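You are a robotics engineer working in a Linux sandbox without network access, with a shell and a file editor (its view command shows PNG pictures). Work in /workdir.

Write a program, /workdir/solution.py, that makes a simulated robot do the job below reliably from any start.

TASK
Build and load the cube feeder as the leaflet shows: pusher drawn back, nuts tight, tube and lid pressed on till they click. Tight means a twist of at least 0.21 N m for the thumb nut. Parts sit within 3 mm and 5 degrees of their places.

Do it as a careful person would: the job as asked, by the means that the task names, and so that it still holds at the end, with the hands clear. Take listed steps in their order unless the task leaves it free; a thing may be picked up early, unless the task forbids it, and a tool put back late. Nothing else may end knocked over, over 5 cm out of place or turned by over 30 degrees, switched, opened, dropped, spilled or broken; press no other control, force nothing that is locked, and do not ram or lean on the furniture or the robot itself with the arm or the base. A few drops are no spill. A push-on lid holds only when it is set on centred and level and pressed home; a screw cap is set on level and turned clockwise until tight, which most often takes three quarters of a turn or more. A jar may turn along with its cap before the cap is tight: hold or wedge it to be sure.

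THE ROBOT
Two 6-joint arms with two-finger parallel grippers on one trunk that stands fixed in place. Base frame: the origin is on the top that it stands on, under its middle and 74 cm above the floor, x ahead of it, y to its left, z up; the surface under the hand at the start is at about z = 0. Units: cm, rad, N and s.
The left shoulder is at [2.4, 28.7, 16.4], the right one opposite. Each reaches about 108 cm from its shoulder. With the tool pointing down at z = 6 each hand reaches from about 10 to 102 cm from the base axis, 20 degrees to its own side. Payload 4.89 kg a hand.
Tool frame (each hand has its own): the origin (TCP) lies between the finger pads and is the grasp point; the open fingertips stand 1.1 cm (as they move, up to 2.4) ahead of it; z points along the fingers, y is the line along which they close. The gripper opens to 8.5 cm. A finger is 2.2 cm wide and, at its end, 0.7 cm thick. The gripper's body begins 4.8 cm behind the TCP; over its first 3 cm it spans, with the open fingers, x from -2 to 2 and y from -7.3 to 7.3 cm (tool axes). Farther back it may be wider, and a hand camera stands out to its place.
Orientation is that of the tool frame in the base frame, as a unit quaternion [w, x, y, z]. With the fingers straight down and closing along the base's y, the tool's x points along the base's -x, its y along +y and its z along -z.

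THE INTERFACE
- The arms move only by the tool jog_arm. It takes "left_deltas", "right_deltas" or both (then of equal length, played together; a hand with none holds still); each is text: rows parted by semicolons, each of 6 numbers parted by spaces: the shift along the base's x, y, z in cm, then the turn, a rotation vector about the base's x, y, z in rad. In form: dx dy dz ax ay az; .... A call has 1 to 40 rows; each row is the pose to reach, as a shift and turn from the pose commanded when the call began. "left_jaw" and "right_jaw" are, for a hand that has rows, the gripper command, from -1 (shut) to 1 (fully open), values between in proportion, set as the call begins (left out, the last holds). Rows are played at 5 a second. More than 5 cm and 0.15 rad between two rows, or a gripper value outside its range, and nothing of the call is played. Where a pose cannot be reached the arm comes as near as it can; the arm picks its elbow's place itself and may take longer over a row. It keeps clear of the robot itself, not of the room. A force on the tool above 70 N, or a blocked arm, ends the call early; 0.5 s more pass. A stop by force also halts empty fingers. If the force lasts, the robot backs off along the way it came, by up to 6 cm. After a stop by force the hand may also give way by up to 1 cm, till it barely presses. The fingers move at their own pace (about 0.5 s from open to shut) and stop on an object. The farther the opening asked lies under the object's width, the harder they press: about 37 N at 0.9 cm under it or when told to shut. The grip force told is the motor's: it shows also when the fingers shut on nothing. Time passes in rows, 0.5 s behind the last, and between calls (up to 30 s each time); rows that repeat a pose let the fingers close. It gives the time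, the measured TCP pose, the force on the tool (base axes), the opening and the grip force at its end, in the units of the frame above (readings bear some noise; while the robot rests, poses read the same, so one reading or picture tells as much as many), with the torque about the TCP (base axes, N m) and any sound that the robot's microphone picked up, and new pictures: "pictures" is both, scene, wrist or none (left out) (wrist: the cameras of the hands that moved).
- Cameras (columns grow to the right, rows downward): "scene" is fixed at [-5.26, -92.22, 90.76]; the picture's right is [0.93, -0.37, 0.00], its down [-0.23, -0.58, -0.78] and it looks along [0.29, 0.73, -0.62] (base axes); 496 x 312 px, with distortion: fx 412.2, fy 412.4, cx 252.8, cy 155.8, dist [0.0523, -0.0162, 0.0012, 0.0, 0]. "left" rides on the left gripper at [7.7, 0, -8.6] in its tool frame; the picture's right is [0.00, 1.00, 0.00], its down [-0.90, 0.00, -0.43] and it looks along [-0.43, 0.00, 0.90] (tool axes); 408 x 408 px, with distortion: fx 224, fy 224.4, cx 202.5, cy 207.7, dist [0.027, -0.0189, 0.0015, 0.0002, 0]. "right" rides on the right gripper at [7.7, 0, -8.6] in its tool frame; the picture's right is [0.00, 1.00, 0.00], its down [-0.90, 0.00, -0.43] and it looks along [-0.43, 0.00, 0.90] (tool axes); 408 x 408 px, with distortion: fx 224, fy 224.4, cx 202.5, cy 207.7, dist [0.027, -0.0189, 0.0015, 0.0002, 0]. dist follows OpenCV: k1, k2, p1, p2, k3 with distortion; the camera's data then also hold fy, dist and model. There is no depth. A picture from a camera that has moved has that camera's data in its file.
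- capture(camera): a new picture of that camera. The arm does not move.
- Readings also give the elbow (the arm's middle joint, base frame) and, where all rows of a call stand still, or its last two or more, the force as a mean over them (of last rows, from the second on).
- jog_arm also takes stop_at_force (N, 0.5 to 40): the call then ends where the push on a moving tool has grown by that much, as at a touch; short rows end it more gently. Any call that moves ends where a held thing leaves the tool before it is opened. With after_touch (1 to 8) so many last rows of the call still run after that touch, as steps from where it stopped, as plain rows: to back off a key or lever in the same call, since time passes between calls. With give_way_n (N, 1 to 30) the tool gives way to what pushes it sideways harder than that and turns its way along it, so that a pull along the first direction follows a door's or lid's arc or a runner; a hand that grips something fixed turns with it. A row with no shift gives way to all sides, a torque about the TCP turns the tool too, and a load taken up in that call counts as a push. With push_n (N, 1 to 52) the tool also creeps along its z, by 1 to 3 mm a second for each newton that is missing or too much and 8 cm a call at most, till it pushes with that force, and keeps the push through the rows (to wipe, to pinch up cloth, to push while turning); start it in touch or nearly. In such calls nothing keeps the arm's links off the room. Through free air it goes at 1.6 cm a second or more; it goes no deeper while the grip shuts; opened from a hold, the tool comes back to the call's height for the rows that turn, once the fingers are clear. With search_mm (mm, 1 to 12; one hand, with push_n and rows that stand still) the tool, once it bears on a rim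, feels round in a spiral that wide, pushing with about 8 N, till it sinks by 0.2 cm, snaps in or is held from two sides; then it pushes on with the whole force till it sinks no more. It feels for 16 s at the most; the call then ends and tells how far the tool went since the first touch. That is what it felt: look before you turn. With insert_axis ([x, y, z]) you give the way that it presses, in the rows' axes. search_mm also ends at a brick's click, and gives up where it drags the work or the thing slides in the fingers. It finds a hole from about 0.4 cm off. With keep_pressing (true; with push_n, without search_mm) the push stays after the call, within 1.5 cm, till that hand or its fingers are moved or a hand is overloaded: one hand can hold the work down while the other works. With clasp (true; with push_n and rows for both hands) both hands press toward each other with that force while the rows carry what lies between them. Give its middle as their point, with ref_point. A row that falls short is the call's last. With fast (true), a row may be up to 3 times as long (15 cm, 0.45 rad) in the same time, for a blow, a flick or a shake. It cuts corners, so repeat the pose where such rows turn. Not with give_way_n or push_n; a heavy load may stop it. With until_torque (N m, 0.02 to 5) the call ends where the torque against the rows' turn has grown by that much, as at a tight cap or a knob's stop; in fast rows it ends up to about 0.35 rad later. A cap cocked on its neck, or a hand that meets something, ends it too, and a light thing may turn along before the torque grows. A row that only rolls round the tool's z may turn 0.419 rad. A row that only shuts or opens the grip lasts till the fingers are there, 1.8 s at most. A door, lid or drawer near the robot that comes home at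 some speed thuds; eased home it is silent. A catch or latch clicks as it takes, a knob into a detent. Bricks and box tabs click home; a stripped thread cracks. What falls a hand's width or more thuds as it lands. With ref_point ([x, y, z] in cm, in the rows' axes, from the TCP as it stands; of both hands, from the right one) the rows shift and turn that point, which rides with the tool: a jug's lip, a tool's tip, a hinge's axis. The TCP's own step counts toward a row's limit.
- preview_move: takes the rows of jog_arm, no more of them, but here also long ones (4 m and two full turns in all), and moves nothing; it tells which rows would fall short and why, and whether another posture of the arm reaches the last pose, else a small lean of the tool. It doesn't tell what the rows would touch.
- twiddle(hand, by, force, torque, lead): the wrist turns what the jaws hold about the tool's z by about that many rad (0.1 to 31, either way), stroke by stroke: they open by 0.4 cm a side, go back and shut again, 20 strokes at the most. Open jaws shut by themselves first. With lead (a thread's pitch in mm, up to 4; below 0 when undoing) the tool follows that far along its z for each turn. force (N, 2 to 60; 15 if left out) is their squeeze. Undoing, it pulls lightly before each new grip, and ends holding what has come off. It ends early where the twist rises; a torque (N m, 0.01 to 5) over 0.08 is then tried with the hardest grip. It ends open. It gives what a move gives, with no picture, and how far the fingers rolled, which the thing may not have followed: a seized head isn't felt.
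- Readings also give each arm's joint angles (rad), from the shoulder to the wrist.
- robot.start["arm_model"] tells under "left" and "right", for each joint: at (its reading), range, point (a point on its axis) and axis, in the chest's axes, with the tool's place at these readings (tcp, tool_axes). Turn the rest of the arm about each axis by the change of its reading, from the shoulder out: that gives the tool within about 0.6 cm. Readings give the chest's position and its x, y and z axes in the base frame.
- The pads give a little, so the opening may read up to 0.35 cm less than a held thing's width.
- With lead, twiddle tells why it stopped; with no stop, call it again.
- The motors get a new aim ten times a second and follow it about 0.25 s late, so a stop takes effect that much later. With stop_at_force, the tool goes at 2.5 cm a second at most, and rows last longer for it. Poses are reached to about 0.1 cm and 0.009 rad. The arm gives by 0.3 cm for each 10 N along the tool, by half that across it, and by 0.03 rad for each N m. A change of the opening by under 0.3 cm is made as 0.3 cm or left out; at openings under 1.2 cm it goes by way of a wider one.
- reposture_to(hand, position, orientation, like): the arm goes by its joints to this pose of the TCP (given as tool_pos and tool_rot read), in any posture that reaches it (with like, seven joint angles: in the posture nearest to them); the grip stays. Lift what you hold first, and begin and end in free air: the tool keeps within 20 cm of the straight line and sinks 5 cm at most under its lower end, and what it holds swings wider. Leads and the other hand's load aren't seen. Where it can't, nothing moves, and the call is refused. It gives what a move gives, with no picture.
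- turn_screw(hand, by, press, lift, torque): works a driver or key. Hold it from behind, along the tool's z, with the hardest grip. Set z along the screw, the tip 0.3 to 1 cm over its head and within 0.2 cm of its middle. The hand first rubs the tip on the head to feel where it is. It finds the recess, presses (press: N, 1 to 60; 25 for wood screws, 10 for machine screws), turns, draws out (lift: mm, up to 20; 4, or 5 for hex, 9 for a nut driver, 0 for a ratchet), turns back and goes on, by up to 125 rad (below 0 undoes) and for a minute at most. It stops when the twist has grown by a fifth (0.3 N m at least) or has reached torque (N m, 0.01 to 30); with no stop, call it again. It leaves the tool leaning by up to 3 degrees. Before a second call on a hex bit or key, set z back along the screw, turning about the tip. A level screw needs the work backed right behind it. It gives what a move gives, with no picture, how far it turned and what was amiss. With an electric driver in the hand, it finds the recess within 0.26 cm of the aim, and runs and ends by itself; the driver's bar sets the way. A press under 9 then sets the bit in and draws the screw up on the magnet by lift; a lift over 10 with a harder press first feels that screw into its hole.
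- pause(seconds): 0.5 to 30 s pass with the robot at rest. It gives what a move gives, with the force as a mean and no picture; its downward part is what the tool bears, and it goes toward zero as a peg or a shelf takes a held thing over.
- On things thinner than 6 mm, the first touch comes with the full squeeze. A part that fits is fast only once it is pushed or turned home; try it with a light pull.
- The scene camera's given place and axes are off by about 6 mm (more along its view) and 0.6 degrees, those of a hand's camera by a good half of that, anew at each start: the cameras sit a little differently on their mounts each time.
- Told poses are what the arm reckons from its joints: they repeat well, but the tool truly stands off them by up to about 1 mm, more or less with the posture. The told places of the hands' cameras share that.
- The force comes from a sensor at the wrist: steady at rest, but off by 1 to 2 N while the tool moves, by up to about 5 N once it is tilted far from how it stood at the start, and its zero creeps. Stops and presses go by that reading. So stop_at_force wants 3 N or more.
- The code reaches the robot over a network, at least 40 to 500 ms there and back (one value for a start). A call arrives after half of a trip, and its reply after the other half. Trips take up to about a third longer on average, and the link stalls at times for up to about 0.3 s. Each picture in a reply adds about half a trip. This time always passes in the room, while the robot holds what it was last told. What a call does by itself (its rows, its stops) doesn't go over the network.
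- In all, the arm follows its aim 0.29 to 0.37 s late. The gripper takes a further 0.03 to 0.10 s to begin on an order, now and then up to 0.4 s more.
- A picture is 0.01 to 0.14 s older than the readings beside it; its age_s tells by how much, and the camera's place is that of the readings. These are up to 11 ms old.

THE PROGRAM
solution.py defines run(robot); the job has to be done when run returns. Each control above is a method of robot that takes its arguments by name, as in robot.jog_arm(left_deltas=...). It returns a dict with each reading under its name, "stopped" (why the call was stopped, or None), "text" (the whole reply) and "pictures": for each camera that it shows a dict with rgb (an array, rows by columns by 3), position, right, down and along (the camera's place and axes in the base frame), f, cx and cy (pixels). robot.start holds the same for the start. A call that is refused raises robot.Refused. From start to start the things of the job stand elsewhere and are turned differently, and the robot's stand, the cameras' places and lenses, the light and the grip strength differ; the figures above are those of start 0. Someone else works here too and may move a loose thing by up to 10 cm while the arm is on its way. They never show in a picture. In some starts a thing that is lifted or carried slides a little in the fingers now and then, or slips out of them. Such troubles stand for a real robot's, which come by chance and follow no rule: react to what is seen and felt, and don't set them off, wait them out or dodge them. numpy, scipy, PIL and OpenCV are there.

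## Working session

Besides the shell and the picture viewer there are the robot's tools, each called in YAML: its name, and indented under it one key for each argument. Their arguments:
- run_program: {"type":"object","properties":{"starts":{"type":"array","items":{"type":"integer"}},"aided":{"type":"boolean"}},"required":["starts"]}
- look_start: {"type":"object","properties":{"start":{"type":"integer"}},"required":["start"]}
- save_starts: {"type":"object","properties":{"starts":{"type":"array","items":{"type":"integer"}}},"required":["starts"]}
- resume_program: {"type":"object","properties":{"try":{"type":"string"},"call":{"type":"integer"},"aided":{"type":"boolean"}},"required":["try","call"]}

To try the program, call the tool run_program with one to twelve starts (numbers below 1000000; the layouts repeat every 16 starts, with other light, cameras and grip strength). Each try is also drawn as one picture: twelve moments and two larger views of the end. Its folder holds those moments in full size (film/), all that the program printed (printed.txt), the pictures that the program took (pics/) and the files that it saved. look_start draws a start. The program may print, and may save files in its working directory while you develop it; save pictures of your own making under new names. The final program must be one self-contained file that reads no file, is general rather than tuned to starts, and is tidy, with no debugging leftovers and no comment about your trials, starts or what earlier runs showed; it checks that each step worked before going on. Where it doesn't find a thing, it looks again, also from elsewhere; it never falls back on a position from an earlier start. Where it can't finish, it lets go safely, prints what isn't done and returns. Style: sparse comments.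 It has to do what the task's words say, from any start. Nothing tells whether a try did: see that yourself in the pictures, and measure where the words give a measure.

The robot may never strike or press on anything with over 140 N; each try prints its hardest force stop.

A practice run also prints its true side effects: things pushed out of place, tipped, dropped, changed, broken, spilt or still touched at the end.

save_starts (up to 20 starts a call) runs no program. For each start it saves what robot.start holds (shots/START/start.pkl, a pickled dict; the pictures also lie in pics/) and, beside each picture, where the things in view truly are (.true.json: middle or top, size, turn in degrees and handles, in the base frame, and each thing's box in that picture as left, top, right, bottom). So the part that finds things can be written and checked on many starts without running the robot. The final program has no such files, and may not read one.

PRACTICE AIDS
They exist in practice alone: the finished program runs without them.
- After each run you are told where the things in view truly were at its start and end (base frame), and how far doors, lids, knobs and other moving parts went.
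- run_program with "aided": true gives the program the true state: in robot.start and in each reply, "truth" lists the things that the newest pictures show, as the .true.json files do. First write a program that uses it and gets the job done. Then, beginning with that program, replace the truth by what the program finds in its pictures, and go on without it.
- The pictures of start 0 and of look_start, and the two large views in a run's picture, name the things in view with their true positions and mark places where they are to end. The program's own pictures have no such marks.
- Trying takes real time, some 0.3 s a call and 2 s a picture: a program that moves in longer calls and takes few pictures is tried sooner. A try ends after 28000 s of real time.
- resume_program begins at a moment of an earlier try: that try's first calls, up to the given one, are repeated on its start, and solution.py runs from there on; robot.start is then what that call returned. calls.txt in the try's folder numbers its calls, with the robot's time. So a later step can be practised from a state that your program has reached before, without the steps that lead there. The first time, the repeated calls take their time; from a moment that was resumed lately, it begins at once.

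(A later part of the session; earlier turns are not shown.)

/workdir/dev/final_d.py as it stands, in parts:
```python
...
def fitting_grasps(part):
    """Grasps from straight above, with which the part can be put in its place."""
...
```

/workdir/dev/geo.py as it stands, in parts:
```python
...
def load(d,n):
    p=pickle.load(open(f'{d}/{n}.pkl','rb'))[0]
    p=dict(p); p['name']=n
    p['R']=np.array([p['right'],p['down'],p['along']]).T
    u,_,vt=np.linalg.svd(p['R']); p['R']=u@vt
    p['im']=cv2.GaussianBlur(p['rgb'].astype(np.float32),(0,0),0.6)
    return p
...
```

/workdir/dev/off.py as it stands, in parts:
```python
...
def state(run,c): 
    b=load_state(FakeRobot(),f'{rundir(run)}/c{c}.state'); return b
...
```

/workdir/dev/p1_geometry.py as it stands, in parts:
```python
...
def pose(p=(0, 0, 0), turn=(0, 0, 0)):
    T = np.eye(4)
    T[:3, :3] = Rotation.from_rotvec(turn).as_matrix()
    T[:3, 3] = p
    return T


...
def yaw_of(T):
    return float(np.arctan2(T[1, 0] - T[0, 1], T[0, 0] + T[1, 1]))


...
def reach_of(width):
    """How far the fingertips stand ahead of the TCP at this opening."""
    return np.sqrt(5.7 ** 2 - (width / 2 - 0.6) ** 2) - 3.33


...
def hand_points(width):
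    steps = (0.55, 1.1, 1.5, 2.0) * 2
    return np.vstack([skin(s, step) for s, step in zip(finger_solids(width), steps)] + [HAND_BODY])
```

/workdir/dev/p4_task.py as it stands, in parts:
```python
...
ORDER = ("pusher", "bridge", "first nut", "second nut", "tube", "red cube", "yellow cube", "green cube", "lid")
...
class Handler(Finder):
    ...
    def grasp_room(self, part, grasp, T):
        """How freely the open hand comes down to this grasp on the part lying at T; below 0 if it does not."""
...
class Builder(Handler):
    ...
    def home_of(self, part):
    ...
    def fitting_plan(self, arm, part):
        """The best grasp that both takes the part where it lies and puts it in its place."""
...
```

```bash
cd /workdir/dev && sed -n 740,1022p p4_task.py; cat off.py; cat dbg.py x1.py x3.py x4.py mk.sh
```

```text
        if arm.feel(goal, 4, 0.25) and arm.tool[2, 3] > goal[2, 3] + 0.4:
            self.slide_in(arm, goal, 6, 0.4)
        for width in (CUBE_SIZE - 0.15, CUBE_SIZE + 0.25):  # let go gently, it falls without a spin
            arm.set_width(width)

    def over_nut(self, part, turn, tips):
        """The tool on the nut's axis, its fingertips at this height over the base's foot."""
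        return shifted(self.home_of(part) @ rot_z(turn) @ DOWN, (tips - DECK + reach_of(NUT_WIDTH)) * UP)

    def run_down(self, arm, part):
        """Spins the nut with a light grip, the fingertips above the socket, till it bears."""
        point = self.over_nut(part, 0, SOCKET_TOP + 0.18)[:3, 3]
        if norm(arm.tool[:3, 3] - point) > 0.6:
            self.travel(arm, placed(DOWN, point + 2 * UP), 4.4)
            arm.move(placed(DOWN, point), stride=0.6)
        stroke, turned = 5.75, 0.0
        for _ in range(10):
            arm.roll(min(arm.roll_left() - stroke, 0), width=4.0)
            left = arm.roll_left()
            stopped = arm.roll(stroke, point - arm.tool[:3, 3], NUT_WIDTH - 0.4, until_torque=0.12)["stopped"]
            turned += left - arm.roll_left()
            note("stroke", (arm.tool[:3, 3] - point).round(2), arm.force, round(arm.twist, 2), arm.width, round(left - arm.roll_left(), 1), round(turned, 1))
            if abs(arm.width - NUT_WIDTH) > 0.25:
                arm.set_width(4.4)
                self.lose(part)
                raise Trouble(f"the {part.name} is not on its stud")
            if stopped and (turned > RUN_DOWN or left - arm.roll_left() < 1.5):
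                return

    def wrench(self, arm, part):
        """Turns the nut in small steps with a deep, hard grip beside the socket; gives the twist that it bore."""
        starts = [self.over_nut(part, side * PI / 2 + 0.2, DECK + 0.65) for side in (1, -1)]
        starts = [(arm.solve(T, 0, 0.6), T) for T in starts]
        starts = [(abs(q[-1] - arm.joints[-1]), T) for q, T in starts if q is not None]
        if not starts:
            raise Trouble(f"the {part.name} is out of reach")
        start, best = min(starts, key=lambda s: s[0])[1], 0.0
        arm.set_width(NUT_WIDTH + 0.8)
        arm.roll(arm.roll_sign * (arm.inverse(start)[-1] - arm.joints[-1]), 0.3 * UP, NUT_WIDTH + 0.8)
        for stroke in range(4):
            arm.settle(shifted(start, (0.6 if stroke == 0 else 0) * UP), tolerance=0.06)
            if stroke == 0 and arm.feel(start, 5, 0.25) and arm.tool[2, 3] > start[2, 3] + 0.2:
                raise Trouble(f"the fingers met something beside the {part.name}")
            zero, twists = arm.steady_twist(), []
            arm.set_width(0)
            while len(twists) < 6 and max(twists, default=0) < NUT_TWIST:
                arm.play([np.r_[0, 0, 0, 0.075 * arm.tool[:3, 2]]] * 2)
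                twists.append(arm.twist - zero)
            best = max(best, *twists)
            note("wrenched", round(zero, 2), np.round(twists, 2), arm.force, arm.width)
            arm.set_width(NUT_WIDTH + 0.8)
            if not 0.07 < best < NUT_TWIST:
                break
        arm.move(shifted(arm.tool, 0.6 * UP))
        return best

    def tighten(self, arm, part):
        self.take_turn(arm)
        for _ in range(3):
            self.run_down(arm, part)
            if self.wrench(arm, part) > LEAST_TWIST:
                part.fast = True
                return
        part.fitted = part.fast
        raise Trouble(f"the {part.name} does not come tight")

    def confirm(self, arm, part):
        """Sees whether the part sits in its place."""
        top = apply(self.home_of(part), part.shape.corners)[:, 2].max()
        aim = apply(part.pose, (-4, 0, 0)) if part.shape is PUSHER else part.middle
        offsets = [(-1, 4, 15), (-2, -4, 15)] if part.shape is PUSHER else CLOSE_UPS
        views = self.look_at(arm, (*aim[:2], top), offsets, (0, 1.3, -1.3)[part.failures % 3])
        self.check_base(arm, views, strict=True)
        home, blockers = self.home_of(part), self.bench.assembly(part)
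        spread = (1, 0.02, 0.01, 0.002, 0.002, 0.01) if part.shape is PUSHER else (1, 1, 0.5, 0.05, 0.05, 0.3)
        T = align(part.shape, home, views, (6, 5, 4, 3, 2, 1.5, 1.2), spread, axes=home[:3, :3], blockers=blockers)
        score, error = support(part.shape, T, views, blockers=blockers), inv(home) @ T
        share = coverage(part, home, views, self.blockers_for(part))
        turn = tilt_of(error) if part.shape is NUT else norm(turn_between(home, T))
        note("confirm", part.name, round(score, 2), round(share, 2), error[:3, 3].round(2), np.degrees([tilt_of(error), yaw_of(error)]).round(1))
        felt = part.fast and share > 0.3 and part.failures > 1  # the click or the twist outweighs a poor picture
        if not felt and (score < 0.45 or norm(error[:2, 3]) > 0.28 or abs(error[2, 3]) > 0.35 or turn > 0.08):
            if not part.fast or share < 0.1:
                self.lose(part)
                part.pose = T if score > 0.6 else None
            raise Trouble(f"the {part.name} does not sit in its place")
        self.track(part, views)

    def confirm_cube(self, arm, part):
        """Looks down the tube at how deep the cube lies."""
        views = self.look_at(arm, apply(self.parts["tube"].pose, (0, 0, TUBE_HEIGHT)), [(0, 2.2, 14), (0, -2.2, 14)])
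        self.check_base(arm, views, strict=True)
        face = shifted(self.home_of(part), CUBE_SIZE * UP)
        rim = self.parts["tube"].pose[2, 3] + TUBE_HEIGHT - face[2, 3]
        match, height = face_height(views, face, part.colour, np.arange(-1, rim + 2.8, 0.1))
        note("confirm", part.name, round(match, 2), round(height, 2))
        if match < 0.5 or height > rim + 0.3:
            self.lose(part)
            raise Trouble(f"the {part.name} is not in the tube")
        if part.name == "red cube" and height < 1.6:
            self.square_up(part, height > 0.45, *cube_misfit(views, self.home_of(part), self.bench.assembly(part)))
        elif height > 0.6:
            self.work_pusher(0)
            raise Trouble(f"the {part.name} has stuck on its way down")
        else:  # its fall may have shifted the lowest cube, sideways as far as the channel lets it
            view = self.look_in_outlet()
            if view and self.track_base([view]):
                ahead, turn = foot_misfit(view, self.home_of(self.parts["red cube"]))
                self.square_up(part, False, ahead, CUBE_PLAY, turn)

    def look_in_outlet(self):
        """A view in under the bridge, along the channel; None if no camera can get there."""
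        base = self.bench.base
        arms = sorted(self.arms.values(), key=lambda arm: arm is not self.busy)
        for (ahead, height), turn, arm in itertools.product(OUTLET_VIEWS, (0, 1.05, -1.05), arms):
            R = placed(base, 0) @ rot_z(PI + turn) @ DOWN
            T = placed(R, apply(base, (ahead, 0, height)) - apply(R, CAMERA[:3, 3]))
            if min(self.bench.room(T, self.outline(arm, 0, FULL_OPEN))) > 1.0 and arm.solve(T) is not None:
                note("outlet view", arm.side, ahead, height, turn)
                self.take_turn(arm)
                self.travel(arm, T, FULL_OPEN)
                return arm.look()
        return None

    def work_pusher(self, stroke):
        """Has the pusher moved forward by so much and drawn back again."""
        self.stroke = stroke
        self.parts["pusher"].fitted = self.parts["pusher"].done = False

    def square_up(self, newest, tipped, ahead, aside, turn):
        """Sets the lowest cube right: fingertips push it back, the pusher forward and square."""
        ahead = 1.0 if tipped else ahead
        shift, turned = np.hypot(ahead, aside), abs(turn) > CUBE_TURN
        self.askew = shift > 0.3 or abs(turn) > np.radians(5)
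        wedged, self.nudged = ahead > 0.4 and self.nudged, False
        if not tipped and (newest.failures > 6 or not (turned or shift > CUBE_SHIFT)):
            return
        if ahead > 0.13 and not wedged and (self.nudge_back(ahead) or not tipped and self.shove_back()):
            self.nudged = True
            raise Trouble("the red cube had shifted toward the outlet")
        if wedged or tipped:
            self.work_pusher(0.75)
        elif turned and ahead < 0.2:
            self.work_pusher(PUSHER_GAP + np.clip(ahead + 0.25, 0.05, 0.2))
        elif ahead < -0.14:
            self.work_pusher(PUSHER_GAP - 0.06)
        else:
            return
        raise Trouble("the red cube lies askew before the pusher")

    def nudge_back(self, ahead):
        """Pushes the lowest cube back under the tube with the shut fingertips, if the hand can get there."""
        behind_fingers = hand_points(0)[hand_points(0)[:, 2] < -1.5]
        arms = self.arms_near(self.parts["red cube"].middle)
        for lean, arm, sense in itertools.product((0.85, 0.75, 0.62), arms, (1, -1)):
            tip = (CHUTE_X + CUBE_SIZE / 2 + 1.1 * np.cos(lean), 0, FLOOR + 0.17 + 1.1 * np.sin(lean))
            end = self.bench.base @ Grasp(tip, sense * Y_AXIS, 0, -apply(rot_y(lean), UP), 0).tool
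            start = shifted(end, (ahead + 0.5) * self.bench.base[:3, 0])
            if all(min(self.bench.room(T, behind_fingers)) > 0.1 and self.reachable(arm, T) for T in (start, end)):
                self.take_turn(arm)
                self.travel(arm, start @ pose((0, 0, -4)), 0)
                if not arm.feel(start, 4):
                    arm.settle(start, (0, 0, reach_of(0)))
                    arm.feel(end, 3, 0.12)
                    note("nudged", lean, sense, (arm.tool[:3, 3] - end[:3, 3]).round(2), arm.force)
                    arm.move(start, stride=1.0)
                arm.back_off(4)
                return True
        return False

    def shove_back(self):
        """Pushes the lowest cube back with the face of a loose one, held by its outer edge."""
        cubes = [part for part in self.loose_parts() if part.shape is CUBE and part.pose is not None]
        outlet = pose((OUTLET_X, 0, FLOOR))
        for sense, part, arm, S in itertools.product((-1, 1), cubes, self.arms.values(), spins(4)):
            grasp, T = Grasp((1.22, 0, 1.9), sense * Y_AXIS, CUBE_SIZE, -apply(rot_y(0.2), UP), 0.4), part.pose @ S
            if tilt_of(T) < 0.07 and self.grasp_room(part, grasp, T) > 0 and self.reachable(arm, T @ grasp.tool):
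                end = self.bench.base @ outlet @ grasp.tool
                if min(self.bench.room(end, HAND_BODY)) > 0.3 and self.reachable(arm, end):
                    break
        else:
            return False
        views = self.examine(arm, part)
        part.pose = min((part.pose @ S for S in spins(4)), key=lambda P: norm(turn_between(P, T)))
        self.pick(arm, part, grasp, views)
        self.lift(arm)
        self.check_grip(arm, arm.look())
        self.travel(arm, shifted(self.bench.base @ outlet, 3 * UP) @ inv(arm.grip))
        self.track_base([arm.look()], [(CUBE, arm.tool @ arm.grip)])
        start = self.bench.base @ outlet @ inv(arm.grip)
        arm.settle(shifted(start, UP), arm.grip[:3, 3])
        self.slide_in(arm, start, 4, 0.3)
        start = shifted(arm.tool, 0.08 * UP)
        arm.move(start)
        arm.feel(shifted(start, (CHUTE_X + CUBE_SIZE - OUTLET_X) * self.bench.base[:3, 0]), 3, 0.12)
        note("shoved", apply(inv(self.bench.base), (arm.tool @ arm.grip)[:3, 3]).round(2), arm.force)
        arm.move(start, stride=0.5)
        self.lift(arm)
        self.put_aside(arm)
        return True

    def fit(self, part):
        if not part.fitted:
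            arm, goal = self.fetch(part)
            {PUSHER: self.seat_pusher, BRIDGE: self.seat_bridge, NUT: self.seat_nut, TUBE: self.snap_in,
             CUBE: self.seat_cube, LID: self.snap_in}[part.shape](arm, goal)
            part.pose, part.fitted, arm.part = self.home_of(part), True, None
            if part.shape is not NUT:
                self.release(arm)
        if part.shape is NUT:
            self.tighten(self.busy, part)
            self.busy.back_off(3)
        (self.confirm_cube if part.shape is CUBE else self.confirm)(self.busy, part)

    def recover(self):
        """Gets the hand free and empty after a step went wrong."""
        arm = self.busy
        if arm is None:
            return
        if arm.part is not None:
            arm.set_width(0)
            if not arm.holding:
                part, arm.part = arm.part, None
                self.lose(part, arm.tool[:3, 3])
                if part.shape is CUBE and self.bench.on_feeder(part.last_seen):
                    part.pose, part.fitted = self.home_of(part), True  # it may have fallen into the tube
        if arm.tool[2, 3] < 25:
            arm.back_off(4)
        if arm.part is not None:
            self.put_aside(arm)

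    def attempt(self, step, *arguments):
        """Gives what went wrong, if anything did."""
        try:
            if self.upset:
                self.recover()
            step(*arguments)
            self.upset = None
        except Exception as trouble:
            print(f"Setback: {trouble}.")
            note("TROUBLE", repr(trouble))
            self.upset = trouble
        return self.upset

    def build(self):
        if all(self.attempt(self.take_stock) for _ in range(3)):
            return
        steps = [self.parts[name] for name in ORDER]
        while not all(part.done for part in steps):
            part = next(part for part in steps if not part.done)
            if self.attempt(self.fit, part):
                part.failures += 1
                if part.failures > MOST_FAILURES:
                    return
            else:
                part.done = True
                if part.shape in (TUBE, LID):
                    self.parts["pusher"].done = False  # to be looked at once more
            self.check_clicks()

    def withdraw(self):
        """Leaves both hands empty and clear of the work."""
        arm = self.busy
        if arm is None:
            return
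        if all(self.attempt(lambda: None) for _ in range(2)) and arm.part is not None:
            with contextlib.suppress(Trouble):
                arm.feel(placed(arm.tool, (*arm.tool[:2, 3], 0)), 4)
            with contextlib.suppress(Trouble):
                self.release(arm)
        with contextlib.suppress(Trouble):
            self.travel(arm, arm.rest)


def run(robot):
    builder = Builder(robot)
    builder.build()
    cause = builder.upset
    builder.withdraw()
    undone = [name for name in ORDER if not builder.parts[name].done]
    if builder.askew:
        print("The red cube could not be set quite right and may lie over 3 mm or 5 degrees off its place.")
    print(f"Not done: {', '.join(undone)}. Stopped because {cause}." if undone else "The feeder is built and loaded.")
from lib import *
exec(open('/workdir/dev/p4_task.py').read())
import time
np.set_printoptions(suppress=True,precision=2,linewidth=170)
class FakeRobot:
    class Refused(Exception): pass
    def __init__(s):
        s.start=pickle.load(open(sorted(glob.glob('/workdir/shots/*/start.pkl'))[0],'rb'))
_d=open('/workdir/dev/dbg.py').read(); _pk=pickle
exec(_d[_d.index('def load_state'):_d.index('def _wrap')])
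def state(run,c): 
    b=load_state(FakeRobot(),f'{rundir(run)}/c{c}.state'); return b
def states(run): return sorted(int(os.path.basename(f)[1:-6]) for f in glob.glob(rundir(run)+'/c*.state'))


# ==== dev hooks
import pickle as _pk, time as _time
_LOG=[]; _SEEN=[]
_old_look=Arm.look
def _look(self):
    v=_old_look(self); _LOG.append(0); v.n=len(_LOG)-1
    _pk.dump((self.side,self.readings['pictures'][self.side],v.tool,v.width,self.eye.mount,self.eye.zoom,self.eye.tint),open('v%03d.pkl'%v.n,'wb'))
    return v
Arm.look=_look
_NC=[0]; _T=[0]
_old_call=Arm.call
def _call(self,control,**a):
    r=_old_call(self,control,**a); _NC[0]+=1; _T[0]=r.get('time',_T[0])
    extra={k:v for k,v in r.items() if not k.startswith(('left_','right_','chest','left ','right ','stopped')) and k not in('text','pictures','truth','time','taken','stops so far')}
    st=r.get('stopped') or ''
    if 'changed by as much as was asked' in st: st=''
    if st or extra: note('   >',control,st[:160],extra or '',self.tool[:3,3].round(2),self.force)
    return r
Arm.call=_call
np.set_printoptions(suppress=True)
def note(*w):
    with open('log.txt','a') as f: print('[c%d v%d %ds]'%(_NC[0],len(_LOG)-1,_T[0]),*w,file=f)
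_old_support=support
def support(shape,T,views,**o):
    s=_old_support(shape,T,views,**o)
    if len(views)<=2 and views[0].camera[2,3]<38 and shape in _SH:
        with open('fits.pkl','ab') as f: _pk.dump((_SH[shape],T,[v.n for v in views],s),f)
    return s
_SH={BASE:'BASE',CUBE:'CUBE',PUSHER:'PUSHER',BRIDGE:'BRIDGE',NUT:'NUT',TUBE:'TUBE',LID:'LID'}
def _enc(k,v): return v.name if isinstance(v,Part) else v.__dict__ if k in('eye','grasp') and v is not None else v
def save_state(b,name,extra=None):
    st=dict(bench={k:getattr(b.bench,k) for k in('board','leaflet','base','clutter','bad_spots')},parts={n:{k:v for k,v in p.__dict__.items() if k not in('shape','rests','symmetries')} for n,p in b.parts.items()},
      arms={s:{k:_enc(k,v) for k,v in a.__dict__.items() if k not in('robot','readings')} for s,a in b.arms.items()},busy=b.busy.side,extra=extra)
    _pk.dump(st,open('c%d.state'%_NC[0],'wb'))
def load_state(robot,path):
    st=_pk.load(open(path,'rb')); b=Builder.__new__(Builder); b.bench=Bench(); b.parts=b.bench.parts; b.bench.__dict__.update(st['bench']); b.arms={}; rd=dict(robot.start)
    for n,d in st['parts'].items(): b.parts[n].__dict__.update(d)
    for s,d in st['arms'].items():
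        a=Arm.__new__(Arm); a.__dict__.update(d); a.robot,a.readings=robot,rd; a.eye=Eye(); a.eye.__dict__.update(d['eye']); a.part=b.parts.get(d['part']); b.arms[s]=a
        if d['grasp']: a.grasp=Grasp.__new__(Grasp); a.grasp.__dict__.update(d['grasp'])
    b.busy=b.arms[st['busy']]; b.upset=None; b.extra=st['extra']; return b
def _wrap(cls,name):
    old=getattr(cls,name)
    def f(self,*a,**k):
        if self.busy is not None and self.bench.base is not None: save_state(self,name,[x for x in a if isinstance(x,np.ndarray)])
        return old(self,*a,**k)
    setattr(cls,name,f)
for _n in('fit','seat_nut','snap_in','seat_cube','seat_bridge','seat_pusher','recover','line_up','wrench','confirm','confirm_cube','set_down'): _wrap(Builder,_n)

MOST_FAILURES=6
def run(robot):
    import glob
    t=robot.start['time']
    path=min(CANDS,key=lambda c:abs(c[0]-t))[1]
    b=load_state(robot,'/workdir/runs/'+path); b.take_stock=lambda:None
    for p in b.parts.values(): p.failures=0
    b.build(); print([n for n in ORDER if not b.parts[n].done], b.upset); b.withdraw()
CANDS=[(715.2,'046_start119/c339.state'),(771.9,'046_start120/c319.state'),(732.2,'046_start124/c324.state'),(660.9,'046_start130/c300.state')]
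_FORCE={715.2:(0.31,0),771.9:(-0.28,0),732.2:(0.3,0),660.9:(0.09,0.1)}
_fm=foot_misfit; _once=[1]
def foot_misfit(v,T):
    r=_fm(v,T)
    if _once:
        _once.pop(); return _FORCE[min(_FORCE,key=lambda t:abs(t+8-_T[0]))]
    return r
#!/bin/bash
# mk.sh [extra files]: build a dev solution
cd /workdir/dev; cat p1_geometry.py p2_vision.py p3_motion.py p4_task.py "$@" > ../solution.py; python3 -m py_compile ../solution.py
```

```bash
cd /workdir/dev && cat p3_motion.py
```

```text
# ---------------------------------------------------------------- arms

class Trouble(Exception):
    """A step did not go as planned and may be tried again."""


def screw(point, axis, angle):
    T = np.eye(4)
    T[:3, :3] = cv2.Rodrigues(axis * angle)[0]
    T[:3, 3] = point - T[:3, :3] @ point
    return T


def least_distance(A, B):
    return np.linalg.norm(A[:, None] - B[None], axis=2).min()


def rods(*points):
    return np.vstack([np.linspace(a, b, 12) for a, b in zip(points, points[1:])])


def upper_links(joints):
    return rods(joints[0] * (1, 1, 0), joints[0], joints[1], joints[2] + joints[1] - joints[0])


MAST = rods(np.zeros(3), 30 * UP, 60 * UP)
HAND_TIPS = [(8, 0, -10), (0, 6, -5), (0, -6, -5), (0, 4, 0), (0, -4, 0), (0, 0, -14)]


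class Arm:
    def __init__(self, robot, side, readings):
        self.robot, self.side, self.readings, self.eye = robot, side, readings, Eye()
        self.sign = 1 if side == "left" else -1
        self.part = self.grasp = self.grip = None
        self.calibrated = False
        self.missed, self.clicks = [], 0
        model = robot.start["arm_model"][side]
        chest = pose(robot.start["chest position"])
        chest[:3, :3] = np.array(robot.start["chest axes"], float).T
        self.live = [i for i, axis in enumerate(model["axis"]) if norm(axis) > 0.5]
        self.points = apply(chest, np.array(model["point"])[self.live])
        self.axes = np.array([chest[:3, :3] @ model["axis"][i] / norm(model["axis"][i]) for i in self.live])
        self.q0, self.range = np.array(model["at"])[self.live], np.array(model["range"])[self.live]
        self.tool0 = self.tool
        self.roll_sign = np.sign(self.axes[-1] @ self.tool0[:3, 2])
        self.rest = placed(DOWN, (40, self.sign * 44, 30))
        self.neighbour = upper_links(self.forward(self.inverse(self.rest))[2]) * (1, -1, 1)

    def reading(self, name):
        return self.readings[f"{self.side}_{name}"]

    @property
    def tool(self):
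        w, x, y, z = self.reading("tool_rot")
        return pose(self.reading("tool_pos"), Rotation.from_quat([x, y, z, w]).as_rotvec())

    @property
    def width(self):
        return float(np.clip(self.reading("grip_width"), 0, FULL_OPEN))

    @property
    def force(self):
        return np.array(self.reading("force"), float)

    @property
    def twist(self):
        """The torque that resists a clockwise turn of the tool."""
        return -float(self.tool[:3, 2] @ self.reading("ft_torque"))

    @property
    def joints(self):
        return np.array(self.reading("joint angles"), float)[self.live]

    @property
    def holding(self):
        return self.part is not None and self.width > self.grasp.width - 0.6 and self.reading("finger_force") > 5

    @property
    def overlap(self):
        return overlap(self.part.shape, self.grip, self.grasp.width)

    def forward(self, q):
        T, columns = np.eye(4), []
        for point, axis, angle in zip(self.points, self.axes, q - self.q0):
            columns.append((apply(T, point), T[:3, :3] @ axis))
            T = T @ screw(point, axis, angle)
        T = T @ self.tool0
        points, axes = map(np.array, zip(*columns))
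        return T, np.c_[np.cross(axes, T[:3, 3] - points) / 30, axes].T, points

    def inverse(self, goal):
        q = self.q0.copy()
        q[-1] += self.roll_sign * yaw_of(inv(self.tool0) @ goal)
        for _ in range(30):
            T, J, _ = self.forward(q)
            error = np.r_[(goal[:3, 3] - T[:3, 3]) / 30, turn_between(T, goal)]
            if norm(error) < 2e-3:
                q[-1] = wrap(q[-1])
                return q
            step = np.linalg.solve(J.T @ J + 1e-3 * np.eye(6), J.T @ error)
            q += step / max(1, np.abs(step).max() / 0.4)
        return None

    def clear_of_robot(self, q, spare):
        tool, _, joints = self.forward(q)
        own, wrist, hand = upper_links(joints), rods(*joints[3:]), apply(tool, HAND_TIPS)
        return all(least_distance(A, B) > least + spare for A, B, least in (
            (wrist[12:], own[:12], 19.6), (wrist[:12], own[:12], 15.5), (hand, own, 11.5), (wrist, MAST, 10),
            (hand, MAST, 9), (wrist, self.neighbour, 18), (hand, self.neighbour, 12.5)))

    def solve(self, goal, spare=0.6, roll_margin=0.25):
        """Joint angles for this tool pose in the arm's own posture, or None where it cannot be taken."""
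        if any(norm(goal[:3, 3] - T[:3, 3]) < 3 and norm(turn_between(goal, T)) < 0.25 for T in self.missed):
            return None
        q = self.inverse(goal)
        if q is None or abs(np.sin(q[4])) < 0.35 or q[3] > 3.0:
            return None
        margin = np.r_[np.full(5, 0.02 + 0.04 * spare), roll_margin]
        within = (q > self.range[:, 0] + margin) & (q < self.range[:, 1] - margin)
        return q if within.all() and self.clear_of_robot(q, spare) else None

    def call(self, control, **arguments):
        try:
            reply = getattr(self.robot, control)(**arguments)
        except self.robot.Refused as refusal:
            raise Trouble(f"{control} was refused: {refusal}")
        self.readings.update(reply)
        heard = str(reply.get("heard") or "")
        self.clicks += heard.count("snap") + heard.count("click") - heard.count("pop")
        return reply

    def play(self, deltas, width=None, **options):
        if width is not None:
            options[f"{self.side}_jaw"] = float(np.clip(2 * width / FULL_OPEN - 1, -1, 1))
        rows = ";".join(" ".join(f"{v:.4f}" for v in row) for row in deltas)
        return self.call("jog_arm", **{f"{self.side}_deltas": rows}, **options)

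    def jog(self, goals, width=None, **options):
        start = self.tool
        return self.play([np.r_[T[:3, 3] - start[:3, 3], turn_between(start, T)] for T in goals], width, **options)

    def line(self, A, B, roll=0.0, stride=4.0):
        """Poses from A to B, on which the wrist's last joint takes the given roll."""
        unrolled = B @ rot_z(-roll)
        turn = norm(turn_between(A, unrolled)) + abs(roll)
        n = int(np.ceil(max(norm(B[:3, 3] - A[:3, 3]) / stride, turn / 0.135, 1)))
        return [blend(A, unrolled, s) @ rot_z(s * roll) for s in np.arange(1, n + 1) / n]

    def follow(self, goals, width=None):
        goals = list(goals)
        while goals:
            start, n = self.tool, min(len(goals), 40)
            if norm(goals[0][:3, 3] - start[:3, 3]) > 4.9 or norm(turn_between(start, goals[0])) > 0.148:
                goals = self.line(start, goals[0]) + goals[1:]
                continue
            stopped = self.jog(goals[:n], width)["stopped"]
            if stopped:
                raise Trouble(f"the {self.side} arm was stopped: {stopped}")
            goals = goals[n:]

    def move(self, goal, width=None, stride=4.0):
        self.follow(self.line(self.tool, goal, stride=stride), width)

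    def back_off(self, distance):
        self.move(self.tool @ pose((0, 0, -distance)), stride=1.5)

    def set_width(self, width):
        self.follow([self.tool] * 2, width)

    def feel(self, goal, force, stride=0.3):
        """Goes toward goal till the tool meets that force; tells whether it did."""
        stride = max(stride, norm(goal[:3, 3] - self.tool[:3, 3]) / 38)
        stopped = self.jog(self.line(self.tool, goal, stride=stride), stop_at_force=force)["stopped"]
        if stopped and "force" not in stopped:
            raise Trouble(f"the {self.side} arm was stopped: {stopped}")
        return bool(stopped)

    def press(self, force, seconds=1.0, **options):
        return self.play(np.zeros((int(5 * seconds), 6)), push_n=force, **options)

    def roll(self, angle, shift=np.zeros(3), width=None, **options):
        """Shifts while the fingers move, then rolls about the tool's own axis."""
        axis, n = self.tool[:3, 2], int(np.ceil(abs(angle) / 0.4))
        shares = np.r_[np.zeros(0 if width is None else 3), np.arange(1, n + 1) / max(n, 1)]
        return self.play([np.r_[shift, s * angle * axis] for s in shares], width, **options)

    def steady_twist(self):
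        self.call("pause", seconds=0.5)
        return self.twist

    def roll_left(self):
        """How far the wrist can still roll clockwise."""
        return self.range[-1, 1] - 0.12 - self.roll_sign * self.joints[-1]

    def settle(self, goal, point=(0, 0, 0), tolerance=0.035):
        """Trims the pose till this point of the tool stands over its goal."""
        for trial in range(6):
            error = apply(goal, point) - apply(self.tool, point)
            turn = turn_between(self.tool, goal)
            if norm(error[:2]) < tolerance + 0.006 * trial and abs(error[2]) < 0.12 and norm(turn) < 0.008:
                return
            gain = 1.0 if norm(error) > 0.15 else 0.7
            step = np.r_[gain * error, turn * (norm(turn) > 0.005)]
            self.move(nudged(self.tool, apply(self.tool, point), step), stride=1.0)

    def look(self):
        picture = self.call("capture", camera=self.side)["pictures"][self.side]
        return View(picture, self.tool, self.width, self.eye)


# ---------------------------------------------------------------- what is in the way

def body_margin(points):
    return np.clip(-0.2 * (points[:, 2] + 1), 0, 0.8)


class Bench:
    """Where things are, and how near a set of points comes to them."""

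    def __init__(self):
        self.parts = kit_parts()
        self.board = self.leaflet = self.base = None
        self.clutter = np.zeros((len(MAP_X), len(MAP_Y)), np.float32)
        self.bad_spots = []

    def assembly(self, without=None):
        return [(BASE, self.base)] + [(p.shape, p.pose) for p in self.parts.values() if p.fitted and p is not without]

    def things(self, without=None):
        things = [(p.shape, p.pose) for p in self.parts.values() if p.pose is not None and p is not without]
        if self.base is not None:
            things.append((BASE, self.base))
        if self.leaflet is not None:
            things.append((LEAFLET, self.leaflet @ rot_x(PI / 2)))
        return things

    def ground_gap(self, X):
        gap = X[:, 2]
        return gap if self.board is None else np.minimum(gap, BOARD.distance(apply(inv(self.board), X)))

    def bed_gap(self, X):
        """How far these points float over, or sink into, what a loose part may lie on."""
        gaps = [shape.distance(apply(inv(T), X), True).min() for shape, T in self.assembly()]
        return min(self.ground_gap(X).min(), *gaps)

    def clutter_height(self, X):
        cells = np.round((X[:, :2] - cell_point(0, 0)) / CELL).astype(int)
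        return self.clutter[tuple(np.clip(cells, 0, np.array(self.clutter.shape) - 1).T)]

    def cluttered(self, point):
        return bool(self.clutter_height(point[None])[0] > 0)

    def claim(self, part):
        """What was taken for clutter where the part lies was the part itself."""
        if self.cluttered(part.middle):
            x, y, _ = part.middle
            self.clutter[np.hypot(MAP_X[:, None] - x, MAP_Y - y) < part.shape.radius + 1.3] = 0

    def part_gap(self, X, without=None):
        """Each point's distance from the nearest known thing; 3 at most."""
        gap = np.full(len(X), 3.0)
        for shape, T in self.things(without):
            local = apply(inv(T), X)
            near = np.linalg.norm(local - shape.middle, axis=1) < shape.radius + 3
            if near.any():
                gap[near] = np.minimum(gap[near], shape.distance(local[near]))
        return gap

    def gap(self, X, without=None):
        heights = self.clutter_height(X)
        return np.minimum(self.part_gap(X, without), np.where(heights > 0, X[:, 2] - heights, 3.0))

    def headroom(self, T, points):
        return (self.ground_gap(apply(T, points)) - body_margin(points)).min()

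    def room(self, T, points, without=None):
        """The hand's distance from the ground and from things."""
        return self.headroom(T, points), (self.gap(apply(T, points), without) - body_margin(points)).min()

    def off_board(self, point):
        return (np.abs(apply(inv(self.board), (*point[:2], 0))[:2]) - np.array(BOARD_SIZE) / 2).max()

    def on_feeder(self, point):
        x, y, _ = apply(inv(self.base), point)
        return abs(x) < 9 and abs(y) < 6.2

    def level_at(self, point):
        return BOARD_TOP if self.off_board(point) < 0 else 0.0

    def in_work_area(self, point):
        if self.off_board(point) > 16:
            return False
        x, y, _ = apply(inv(self.leaflet), point)
        return abs(y) > 21 or x < 0.5 * point[2] - 0.5

    def note_clutter(self, views):
        """Takes whatever is neither table, board nor part of the kit as standing in the way."""
        ground, seen = ground_map(views, ["wood", "board"], 0.6)
        cells = np.argwhere(seen & (ground < 0.3))
        X = np.c_[cell_point(*cells.T).T, np.zeros(len(cells))]
        known = BOARD.distance(apply(inv(self.board), X + 0.6 * UP)) < 1
        for view in views:
            drawn = sum(view.draw(shape.all_solids, T) for shape, T in self.things())
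            known |= view.lookup(cv2.dilate(drawn, np.ones((7, 7), np.uint8)), view.project(X + 0.6 * UP)) > 0
        mask = np.zeros(ground.shape, np.uint8)
        mask[tuple(cells[~known].T)] = 1
        depth = cv2.distanceTransform(cv2.morphologyEx(mask, cv2.MORPH_OPEN, np.ones((2, 2), np.uint8)), cv2.DIST_L2, 3)
        heights = np.where(depth > 0, np.clip(3.5 * (depth * CELL - 0.6), 1.4, 8), 0).astype(np.float32)
        self.clutter = cv2.dilate(heights, np.ones((3, 3), np.uint8))


# ---------------------------------------------------------------- grasps

X_AXIS, Y_AXIS = np.eye(3)[:2]
MOST_LEAN = 1.32
SLANTS = {LID: [rot_x(0.8)], BRIDGE: [rot_x(1.35)]}  # let go like this, they settle upright


class Grasp:
    """The pads close along axis on a point of the part; their tips pass it by depth along approach."""

    def __init__(self, point, axis, width, approach, depth, play=0.8):
        self.width, self.depth = width, depth
        self.opening = min(width + 2 * play, FULL_OPEN)
        self.play = play
        self.tool = pose(np.asarray(point, float) + (depth - reach_of(width)) * approach)
        self.tool[:3, :3] = np.c_[np.cross(axis, approach), axis, approach]


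def round_axes(n):
    return [R[:3, 0] for R in spins(n)]


def fitting_grasps(part):
    """Grasps from straight above, with which the part can be put in its place."""
    point, axes, width, depth = {
        PUSHER: ((-2.4, 0, 2.6), [Y_AXIS, -Y_AXIS], 2.8, 1.0),
        BRIDGE: ((0, 0, 1.4), round_axes(4), 4.2, 0.42),
        NUT: ((0, 0, 1.1), round_axes(12), 2.9, 0.4),
        TUBE: ((0, 0, 6.1), round_axes(4), 4.0, 0.9),
        CUBE: ((0, 0, 2.0), round_axes(4), 2.5, 0.5),
        LID: ((0, 0, 0.7), round_axes(4), 4.7, 0.45)}[part.shape]
    return [Grasp(point, axis, width, -UP, depth, play) for play in (0.9, 0.45) for axis in axes]


def pinches(shape):
    """Every pair of faces that the pads can hold: their middle, their normal and their distance."""
    return {
        PUSHER: [((-1.5, 0, 1.3), Y_AXIS, 2.8), ((-2.72, 0, 3.4), Y_AXIS, 2.8), ((-2.72, 0, 3.8), X_AXIS, 1.55),
                 ((0, 0, 1.3), X_AXIS, 7.0), ((-0.6, 0, 1.2), UP, 2.4), ((1.5, 0, 1.2), UP, 2.4),
                 ((1.5, 0, 1.2), Y_AXIS, 2.8)],
        BRIDGE: [((0, 0, 1.4), X_AXIS, 4.2), ((0, 0, 1.4), Y_AXIS, 4.2)]
        + [((0, y, 0.4), X_AXIS, 4.8) for y in (0, -3.8, 3.8)] + [((0, y, 0.4), UP, 0.8) for y in (-4, 4)],
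        NUT: [((0, 0, z), axis, 2.9) for axis in round_axes(12)[:6] for z in (0.72, 1.1)] + [((0, 0, 0.75), UP, 1.5)],
        TUBE: [((0, 0, z), axis, w) for axis in (X_AXIS, Y_AXIS) for z, w in ((6.1, 4.0), (3.3, 3.3), (1.2, 3.3))],
        CUBE: [((0, 0, 1.25), axis, 2.5) for axis in (X_AXIS, Y_AXIS, UP)],
        LID: [((0, 0, 0.6), axis, 4.7) for axis in (X_AXIS, Y_AXIS)]
        + [((0, 0, 1.85), axis, 1.95) for axis in round_axes(8)[:4]]}[shape]


@functools.cache
def handling_grasps(shape):
    """Grasps from all round each pinch, for setting a part down elsewhere or another way up."""
    grasps, depths = [], (0.6, 0.3, 0.05, -0.45) if shape is CUBE else (1.0, 0.6, 0.3, 0.05)
    for point, axis, width in pinches(shape):
        first = X_AXIS if abs(axis[2]) > 0.5 else -UP
        shut = hand_points(width + 0.25)
        for lean, depth in itertools.product(np.radians(np.arange(0, 360, 15)), depths):
            approach = pose(turn=axis * lean)[:3, :3] @ first
            if shape.distance(apply(Grasp(point, axis, width, approach, depth).tool, shut)).min() > 0.02:
                grasps += [Grasp(point, s * axis, width, approach, depth, play) for s in (1, -1) for play in (0.8, 0.4)]
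    return grasps


def lean_of(tool):
    return PI - tilt_of(tool)


@functools.cache
def lay_downs(part, stage):
    """Cost, grasp and rest for each way to lay the part down: upright (stage 0), on a side (1) or upside down (2)."""
    faces = (FACES[:1] + SLANTS.get(part.shape, []), FACES[2:], FACES[1:2])[stage]
    rests = {tuple((F @ S)[2, :3].round(2)): rest_at(part.shape, F @ S, (0, 0), 0)
             for F in faces for S in part.symmetries}
    pairs = []
    for R, grasp in itertools.product(rests.values(), handling_grasps(part.shape)):
        tool, points = R @ grasp.tool, hand_points(grasp.opening)
        if lean_of(tool) < MOST_LEAN and (apply(tool, points)[:, 2] - body_margin(points)).min() > 0.13:
            hold = min(grasp.depth, 0.8) + 0.4 * grasp.play - 0.04 * grasp.width
            pairs.append((lean_of(tool) ** 2 + 0.5 * apply(R, part.shape.middle)[2] - hold, grasp, R))
    return pairs
```

```bash
cd /workdir/dev && grep -n "^PUSHER\|^BRIDGE\|^TUBE\|^BASE\|^LEAFLET\|^BOARD\|^CHUTE\|^FLOOR\|^LID\|HAND_BODY\|def hand_points" -A3 p1_geometry.py | head -120; cat > t20.py <<'E'
from off import *
seen=pickle.load(open('seen.pkl','rb'))
for k in sorted(seen):
    b=state(*seen[k]); p=b.parts['pusher']; p.pose=b.home_of(p)
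    out=[]
    for g in fitting_grasps(p):
        pts,tool=hand_points(g.opening),p.pose@g.tool
        drop=reach_of(g.width)-reach_of(g.opening)
        out.append(round(b.grasp_room(p,g,p.pose),2))
    print(k,seen[k],round(np.degrees(yaw_of(b.bench.base))),b.bench.base[:2,3],b.bench.leaflet[:2,3],out,[bool(b.fitting_plan(a,p)) for a in b.arms.values()],[n for n in ORDER if b.parts[n].fitted][-1])
E
python3 t20.py; cat ../runs/052_start147/printed.txt | head -40
```

```text
18:BOARD_TOP = 1.2
19:BOARD_SIZE = (26.0, 56.0)
20-
21-
22-# ---------------------------------------------------------------- geometry
--
196:CHUTE_X, STUD_Y, STUD_TOP = 1.2, 4.0, 5.25
197:FLOOR, BLOCK_TOP, DECK, SOCKET_TOP = 1.0, 3.7, 4.5, 5.5
198:TUBE_HEIGHT, CUBE_SIZE = 6.6, 2.5
199-
200-
201-def base_shape():
--
219:BASE = base_shape()
220-CUBE = cube_shape()
221:PUSHER = Shape([box(-3.5, 3.5, -1.4, 1.4, 0, 2.4), box(-3.5, -1.95, -1.4, 1.4, 2.4, 5.0)])
222:BRIDGE = Shape(frame(2.4, 5.3, 1.44, 0, 0.8) + frame(2.1, 2.1, 1.71, 0.8, 1.8),
223-               [circle(0, s * STUD_Y, 0.45, z) for s in (1, -1) for z in (0, 0.8)])
224-NUT = Shape([Solid(polygon(0, 0, 1.5, 12, 0.5), 0.5, 1.5), Solid(polygon(0, 0, 0.84, 16), 0, 0.5)],
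225-            [circle(0, 0, 0.42, z) for z in (0, 1.5)], step=0.1)
226:TUBE = Shape(funnel(2.0, 1.38, 1.65, 5.6, TUBE_HEIGHT), clear=[box(-1.66, 1.66, -1.66, 1.66, 0, 5.6)], step=0.12)
227:LID = Shape([box(-2.33, 2.33, -2.33, 2.33, 0, 1.15), Solid(polygon(0, 0, 0.97, 24), 1.15, 2.42)],
228-            [box(-2.03, 2.03, -2.03, 2.03, 0, 1).corners[:4]], step=0.12)
229:BOARD = Shape([box(-BOARD_SIZE[0] / 2, BOARD_SIZE[0] / 2, -BOARD_SIZE[1] / 2, BOARD_SIZE[1] / 2, 0, BOARD_TOP)],
230-              step=0.6)
231:LEAFLET = Shape([Solid(np.array([[-0.2, -1], [20, -1], [14, 27], [13, 27], [-0.2, 0.5]]), -22, 22)], step=9)
232-
233-
234-def about_middle(shape, turns):
--
311:HAND_BODY = np.vstack([skin(box(-2, 2, -7.3, 7.3, -9, -4.8), 2.0), skin(box(2, 10.5, -3, 3, -13, -7.2), 2.0),
312-                       ring_points(4.3, (-8, -11, -14, -17)), ring_points(6.0, (-20, -24, -28))])
313-
314-
--
316:def hand_points(width):
317-    steps = (0.55, 1.1, 1.5, 2.0) * 2
318:    return np.vstack([skin(s, step) for s, step in zip(finger_solids(width), steps)] + [HAND_BODY])
0 ('/workdir/runs/030_start0', 492) -93 [37.45 -0.75] [53.44  2.44] [np.float64(0.2), np.float64(-0.19), np.float64(0.2), np.float64(-0.07)] [True, True] green cube
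1 ('/workdir/runs/030_start1', 609) -90 [36.86 -9.88] [ 53.59 -10.02] [np.float64(0.2), np.float64(-0.19), np.float64(0.2), np.float64(-0.07)] [True, True] green cube
2 ('/workdir/runs/024_start18', 286) 27 [28.61 -5.57] [53.65 -5.26] [np.float64(0.2), np.float64(-0.19), np.float64(0.2), np.float64(-0.07)] [True, True] green cube
3 ('/workdir/runs/025_start35', 330) 178 [41.92  2.66] [53.34 -4.76] [np.float64(-0.29), np.float64(-0.19), np.float64(-0.24), np.float64(-0.07)] [False, False] green cube
5 ('/workdir/runs/025_start37', 320) -90 [ 36.99 -14.95] [ 53.19 -13.1 ] [np.float64(0.2), np.float64(-0.19), np.float64(0.2), np.float64(-0.07)] [True, True] green cube
6 ('/workdir/runs/025_start38', 342) 5 [32.94  1.15] [48.07  0.46] [np.float64(0.2), np.float64(-0.19), np.float64(0.2), np.float64(-0.07)] [True, True] green cube
7 ('/workdir/runs/030_start7', 476) -5 [42.34 -5.47] [53.03 -5.56] [np.float64(0.2), np.float64(-0.19), np.float64(0.2), np.float64(-0.07)] [True, True] green cube
8 ('/workdir/runs/037_start200', 380) -19 [33.48  0.3 ] [53.65  1.14] [np.float64(0.2), np.float64(-0.19), np.float64(0.2), np.float64(-0.07)] [True, True] green cube
9 ('/workdir/runs/037_start201', 350) -90 [37.01 -4.87] [52.77 -5.29] [np.float64(0.2), np.float64(-0.19), np.float64(0.2), np.float64(-0.07)] [True, True] green cube
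11 ('/workdir/runs/037_start203', 335) -170 [24.27 -2.04] [48.95 -5.35] [np.float64(0.2), np.float64(-0.19), np.float64(0.2), np.float64(-0.07)] [True, True] green cube
12 ('/workdir/runs/037_start204', 301) 146 [40.14 -1.83] [52.91 -0.3 ] [np.float64(0.2), np.float64(-0.19), np.float64(0.2), np.float64(-0.07)] [False, True] green cube
13 ('/workdir/runs/037_start205', 324) -90 [ 35.93 -15.85] [ 53.01 -13.15] [np.float64(0.2), np.float64(-0.19), np.float64(0.2), np.float64(-0.07)] [True, True] green cube
14 ('/workdir/runs/037_start206', 406) 141 [38.24 -0.7 ] [50.76 -6.07] [np.float64(0.2), np.float64(-0.19), np.float64(0.2), np.float64(-0.07)] [False, True] green cube
15 ('/workdir/runs/037_start207', 281) -91 [36.92 -4.23] [53.33 -9.28] [np.float64(0.2), np.float64(-0.19), np.float64(0.2), np.float64(-0.07)] [True, True] green cube
Setback: the left arm was stopped: stopped in row 7 (left hand): the held thing left the tool; the commanded pose is now the measured one.
Setback: the left arm was stopped: stopped in row 5 (left hand): the held thing left the tool; the commanded pose is now the measured one.
Setback: the red cube had shifted toward the outlet.
Setback: the red cube lies askew before the pusher.
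Setback: the pusher lies where it cannot be taken.
Setback: the pusher lies where it cannot be taken.
Setback: the pusher lies where it cannot be taken.
Setback: the pusher lies where it cannot be taken.
Setback: the pusher lies where it cannot be taken.
Setback: the pusher lies where it cannot be taken.
Setback: the pusher is not where it was.
Setback: the pusher lies where it cannot be taken.
Setback: the pusher lies where it cannot be taken.
Setback: the pusher is nowhere to be seen.
Setback: the pusher lies where it cannot be taken.
Setback: the pusher is not where it was.
Setback: the pusher is nowhere to be seen.
Setback: the pusher lies where it cannot be taken.
Setback: the pusher is nowhere to be seen.
The red cube could not be set quite right and may lie over 3 mm or 5 degrees off its place.
Not done: pusher, yellow cube, green cube, lid. Stopped because the pusher is nowhere to be seen.
```

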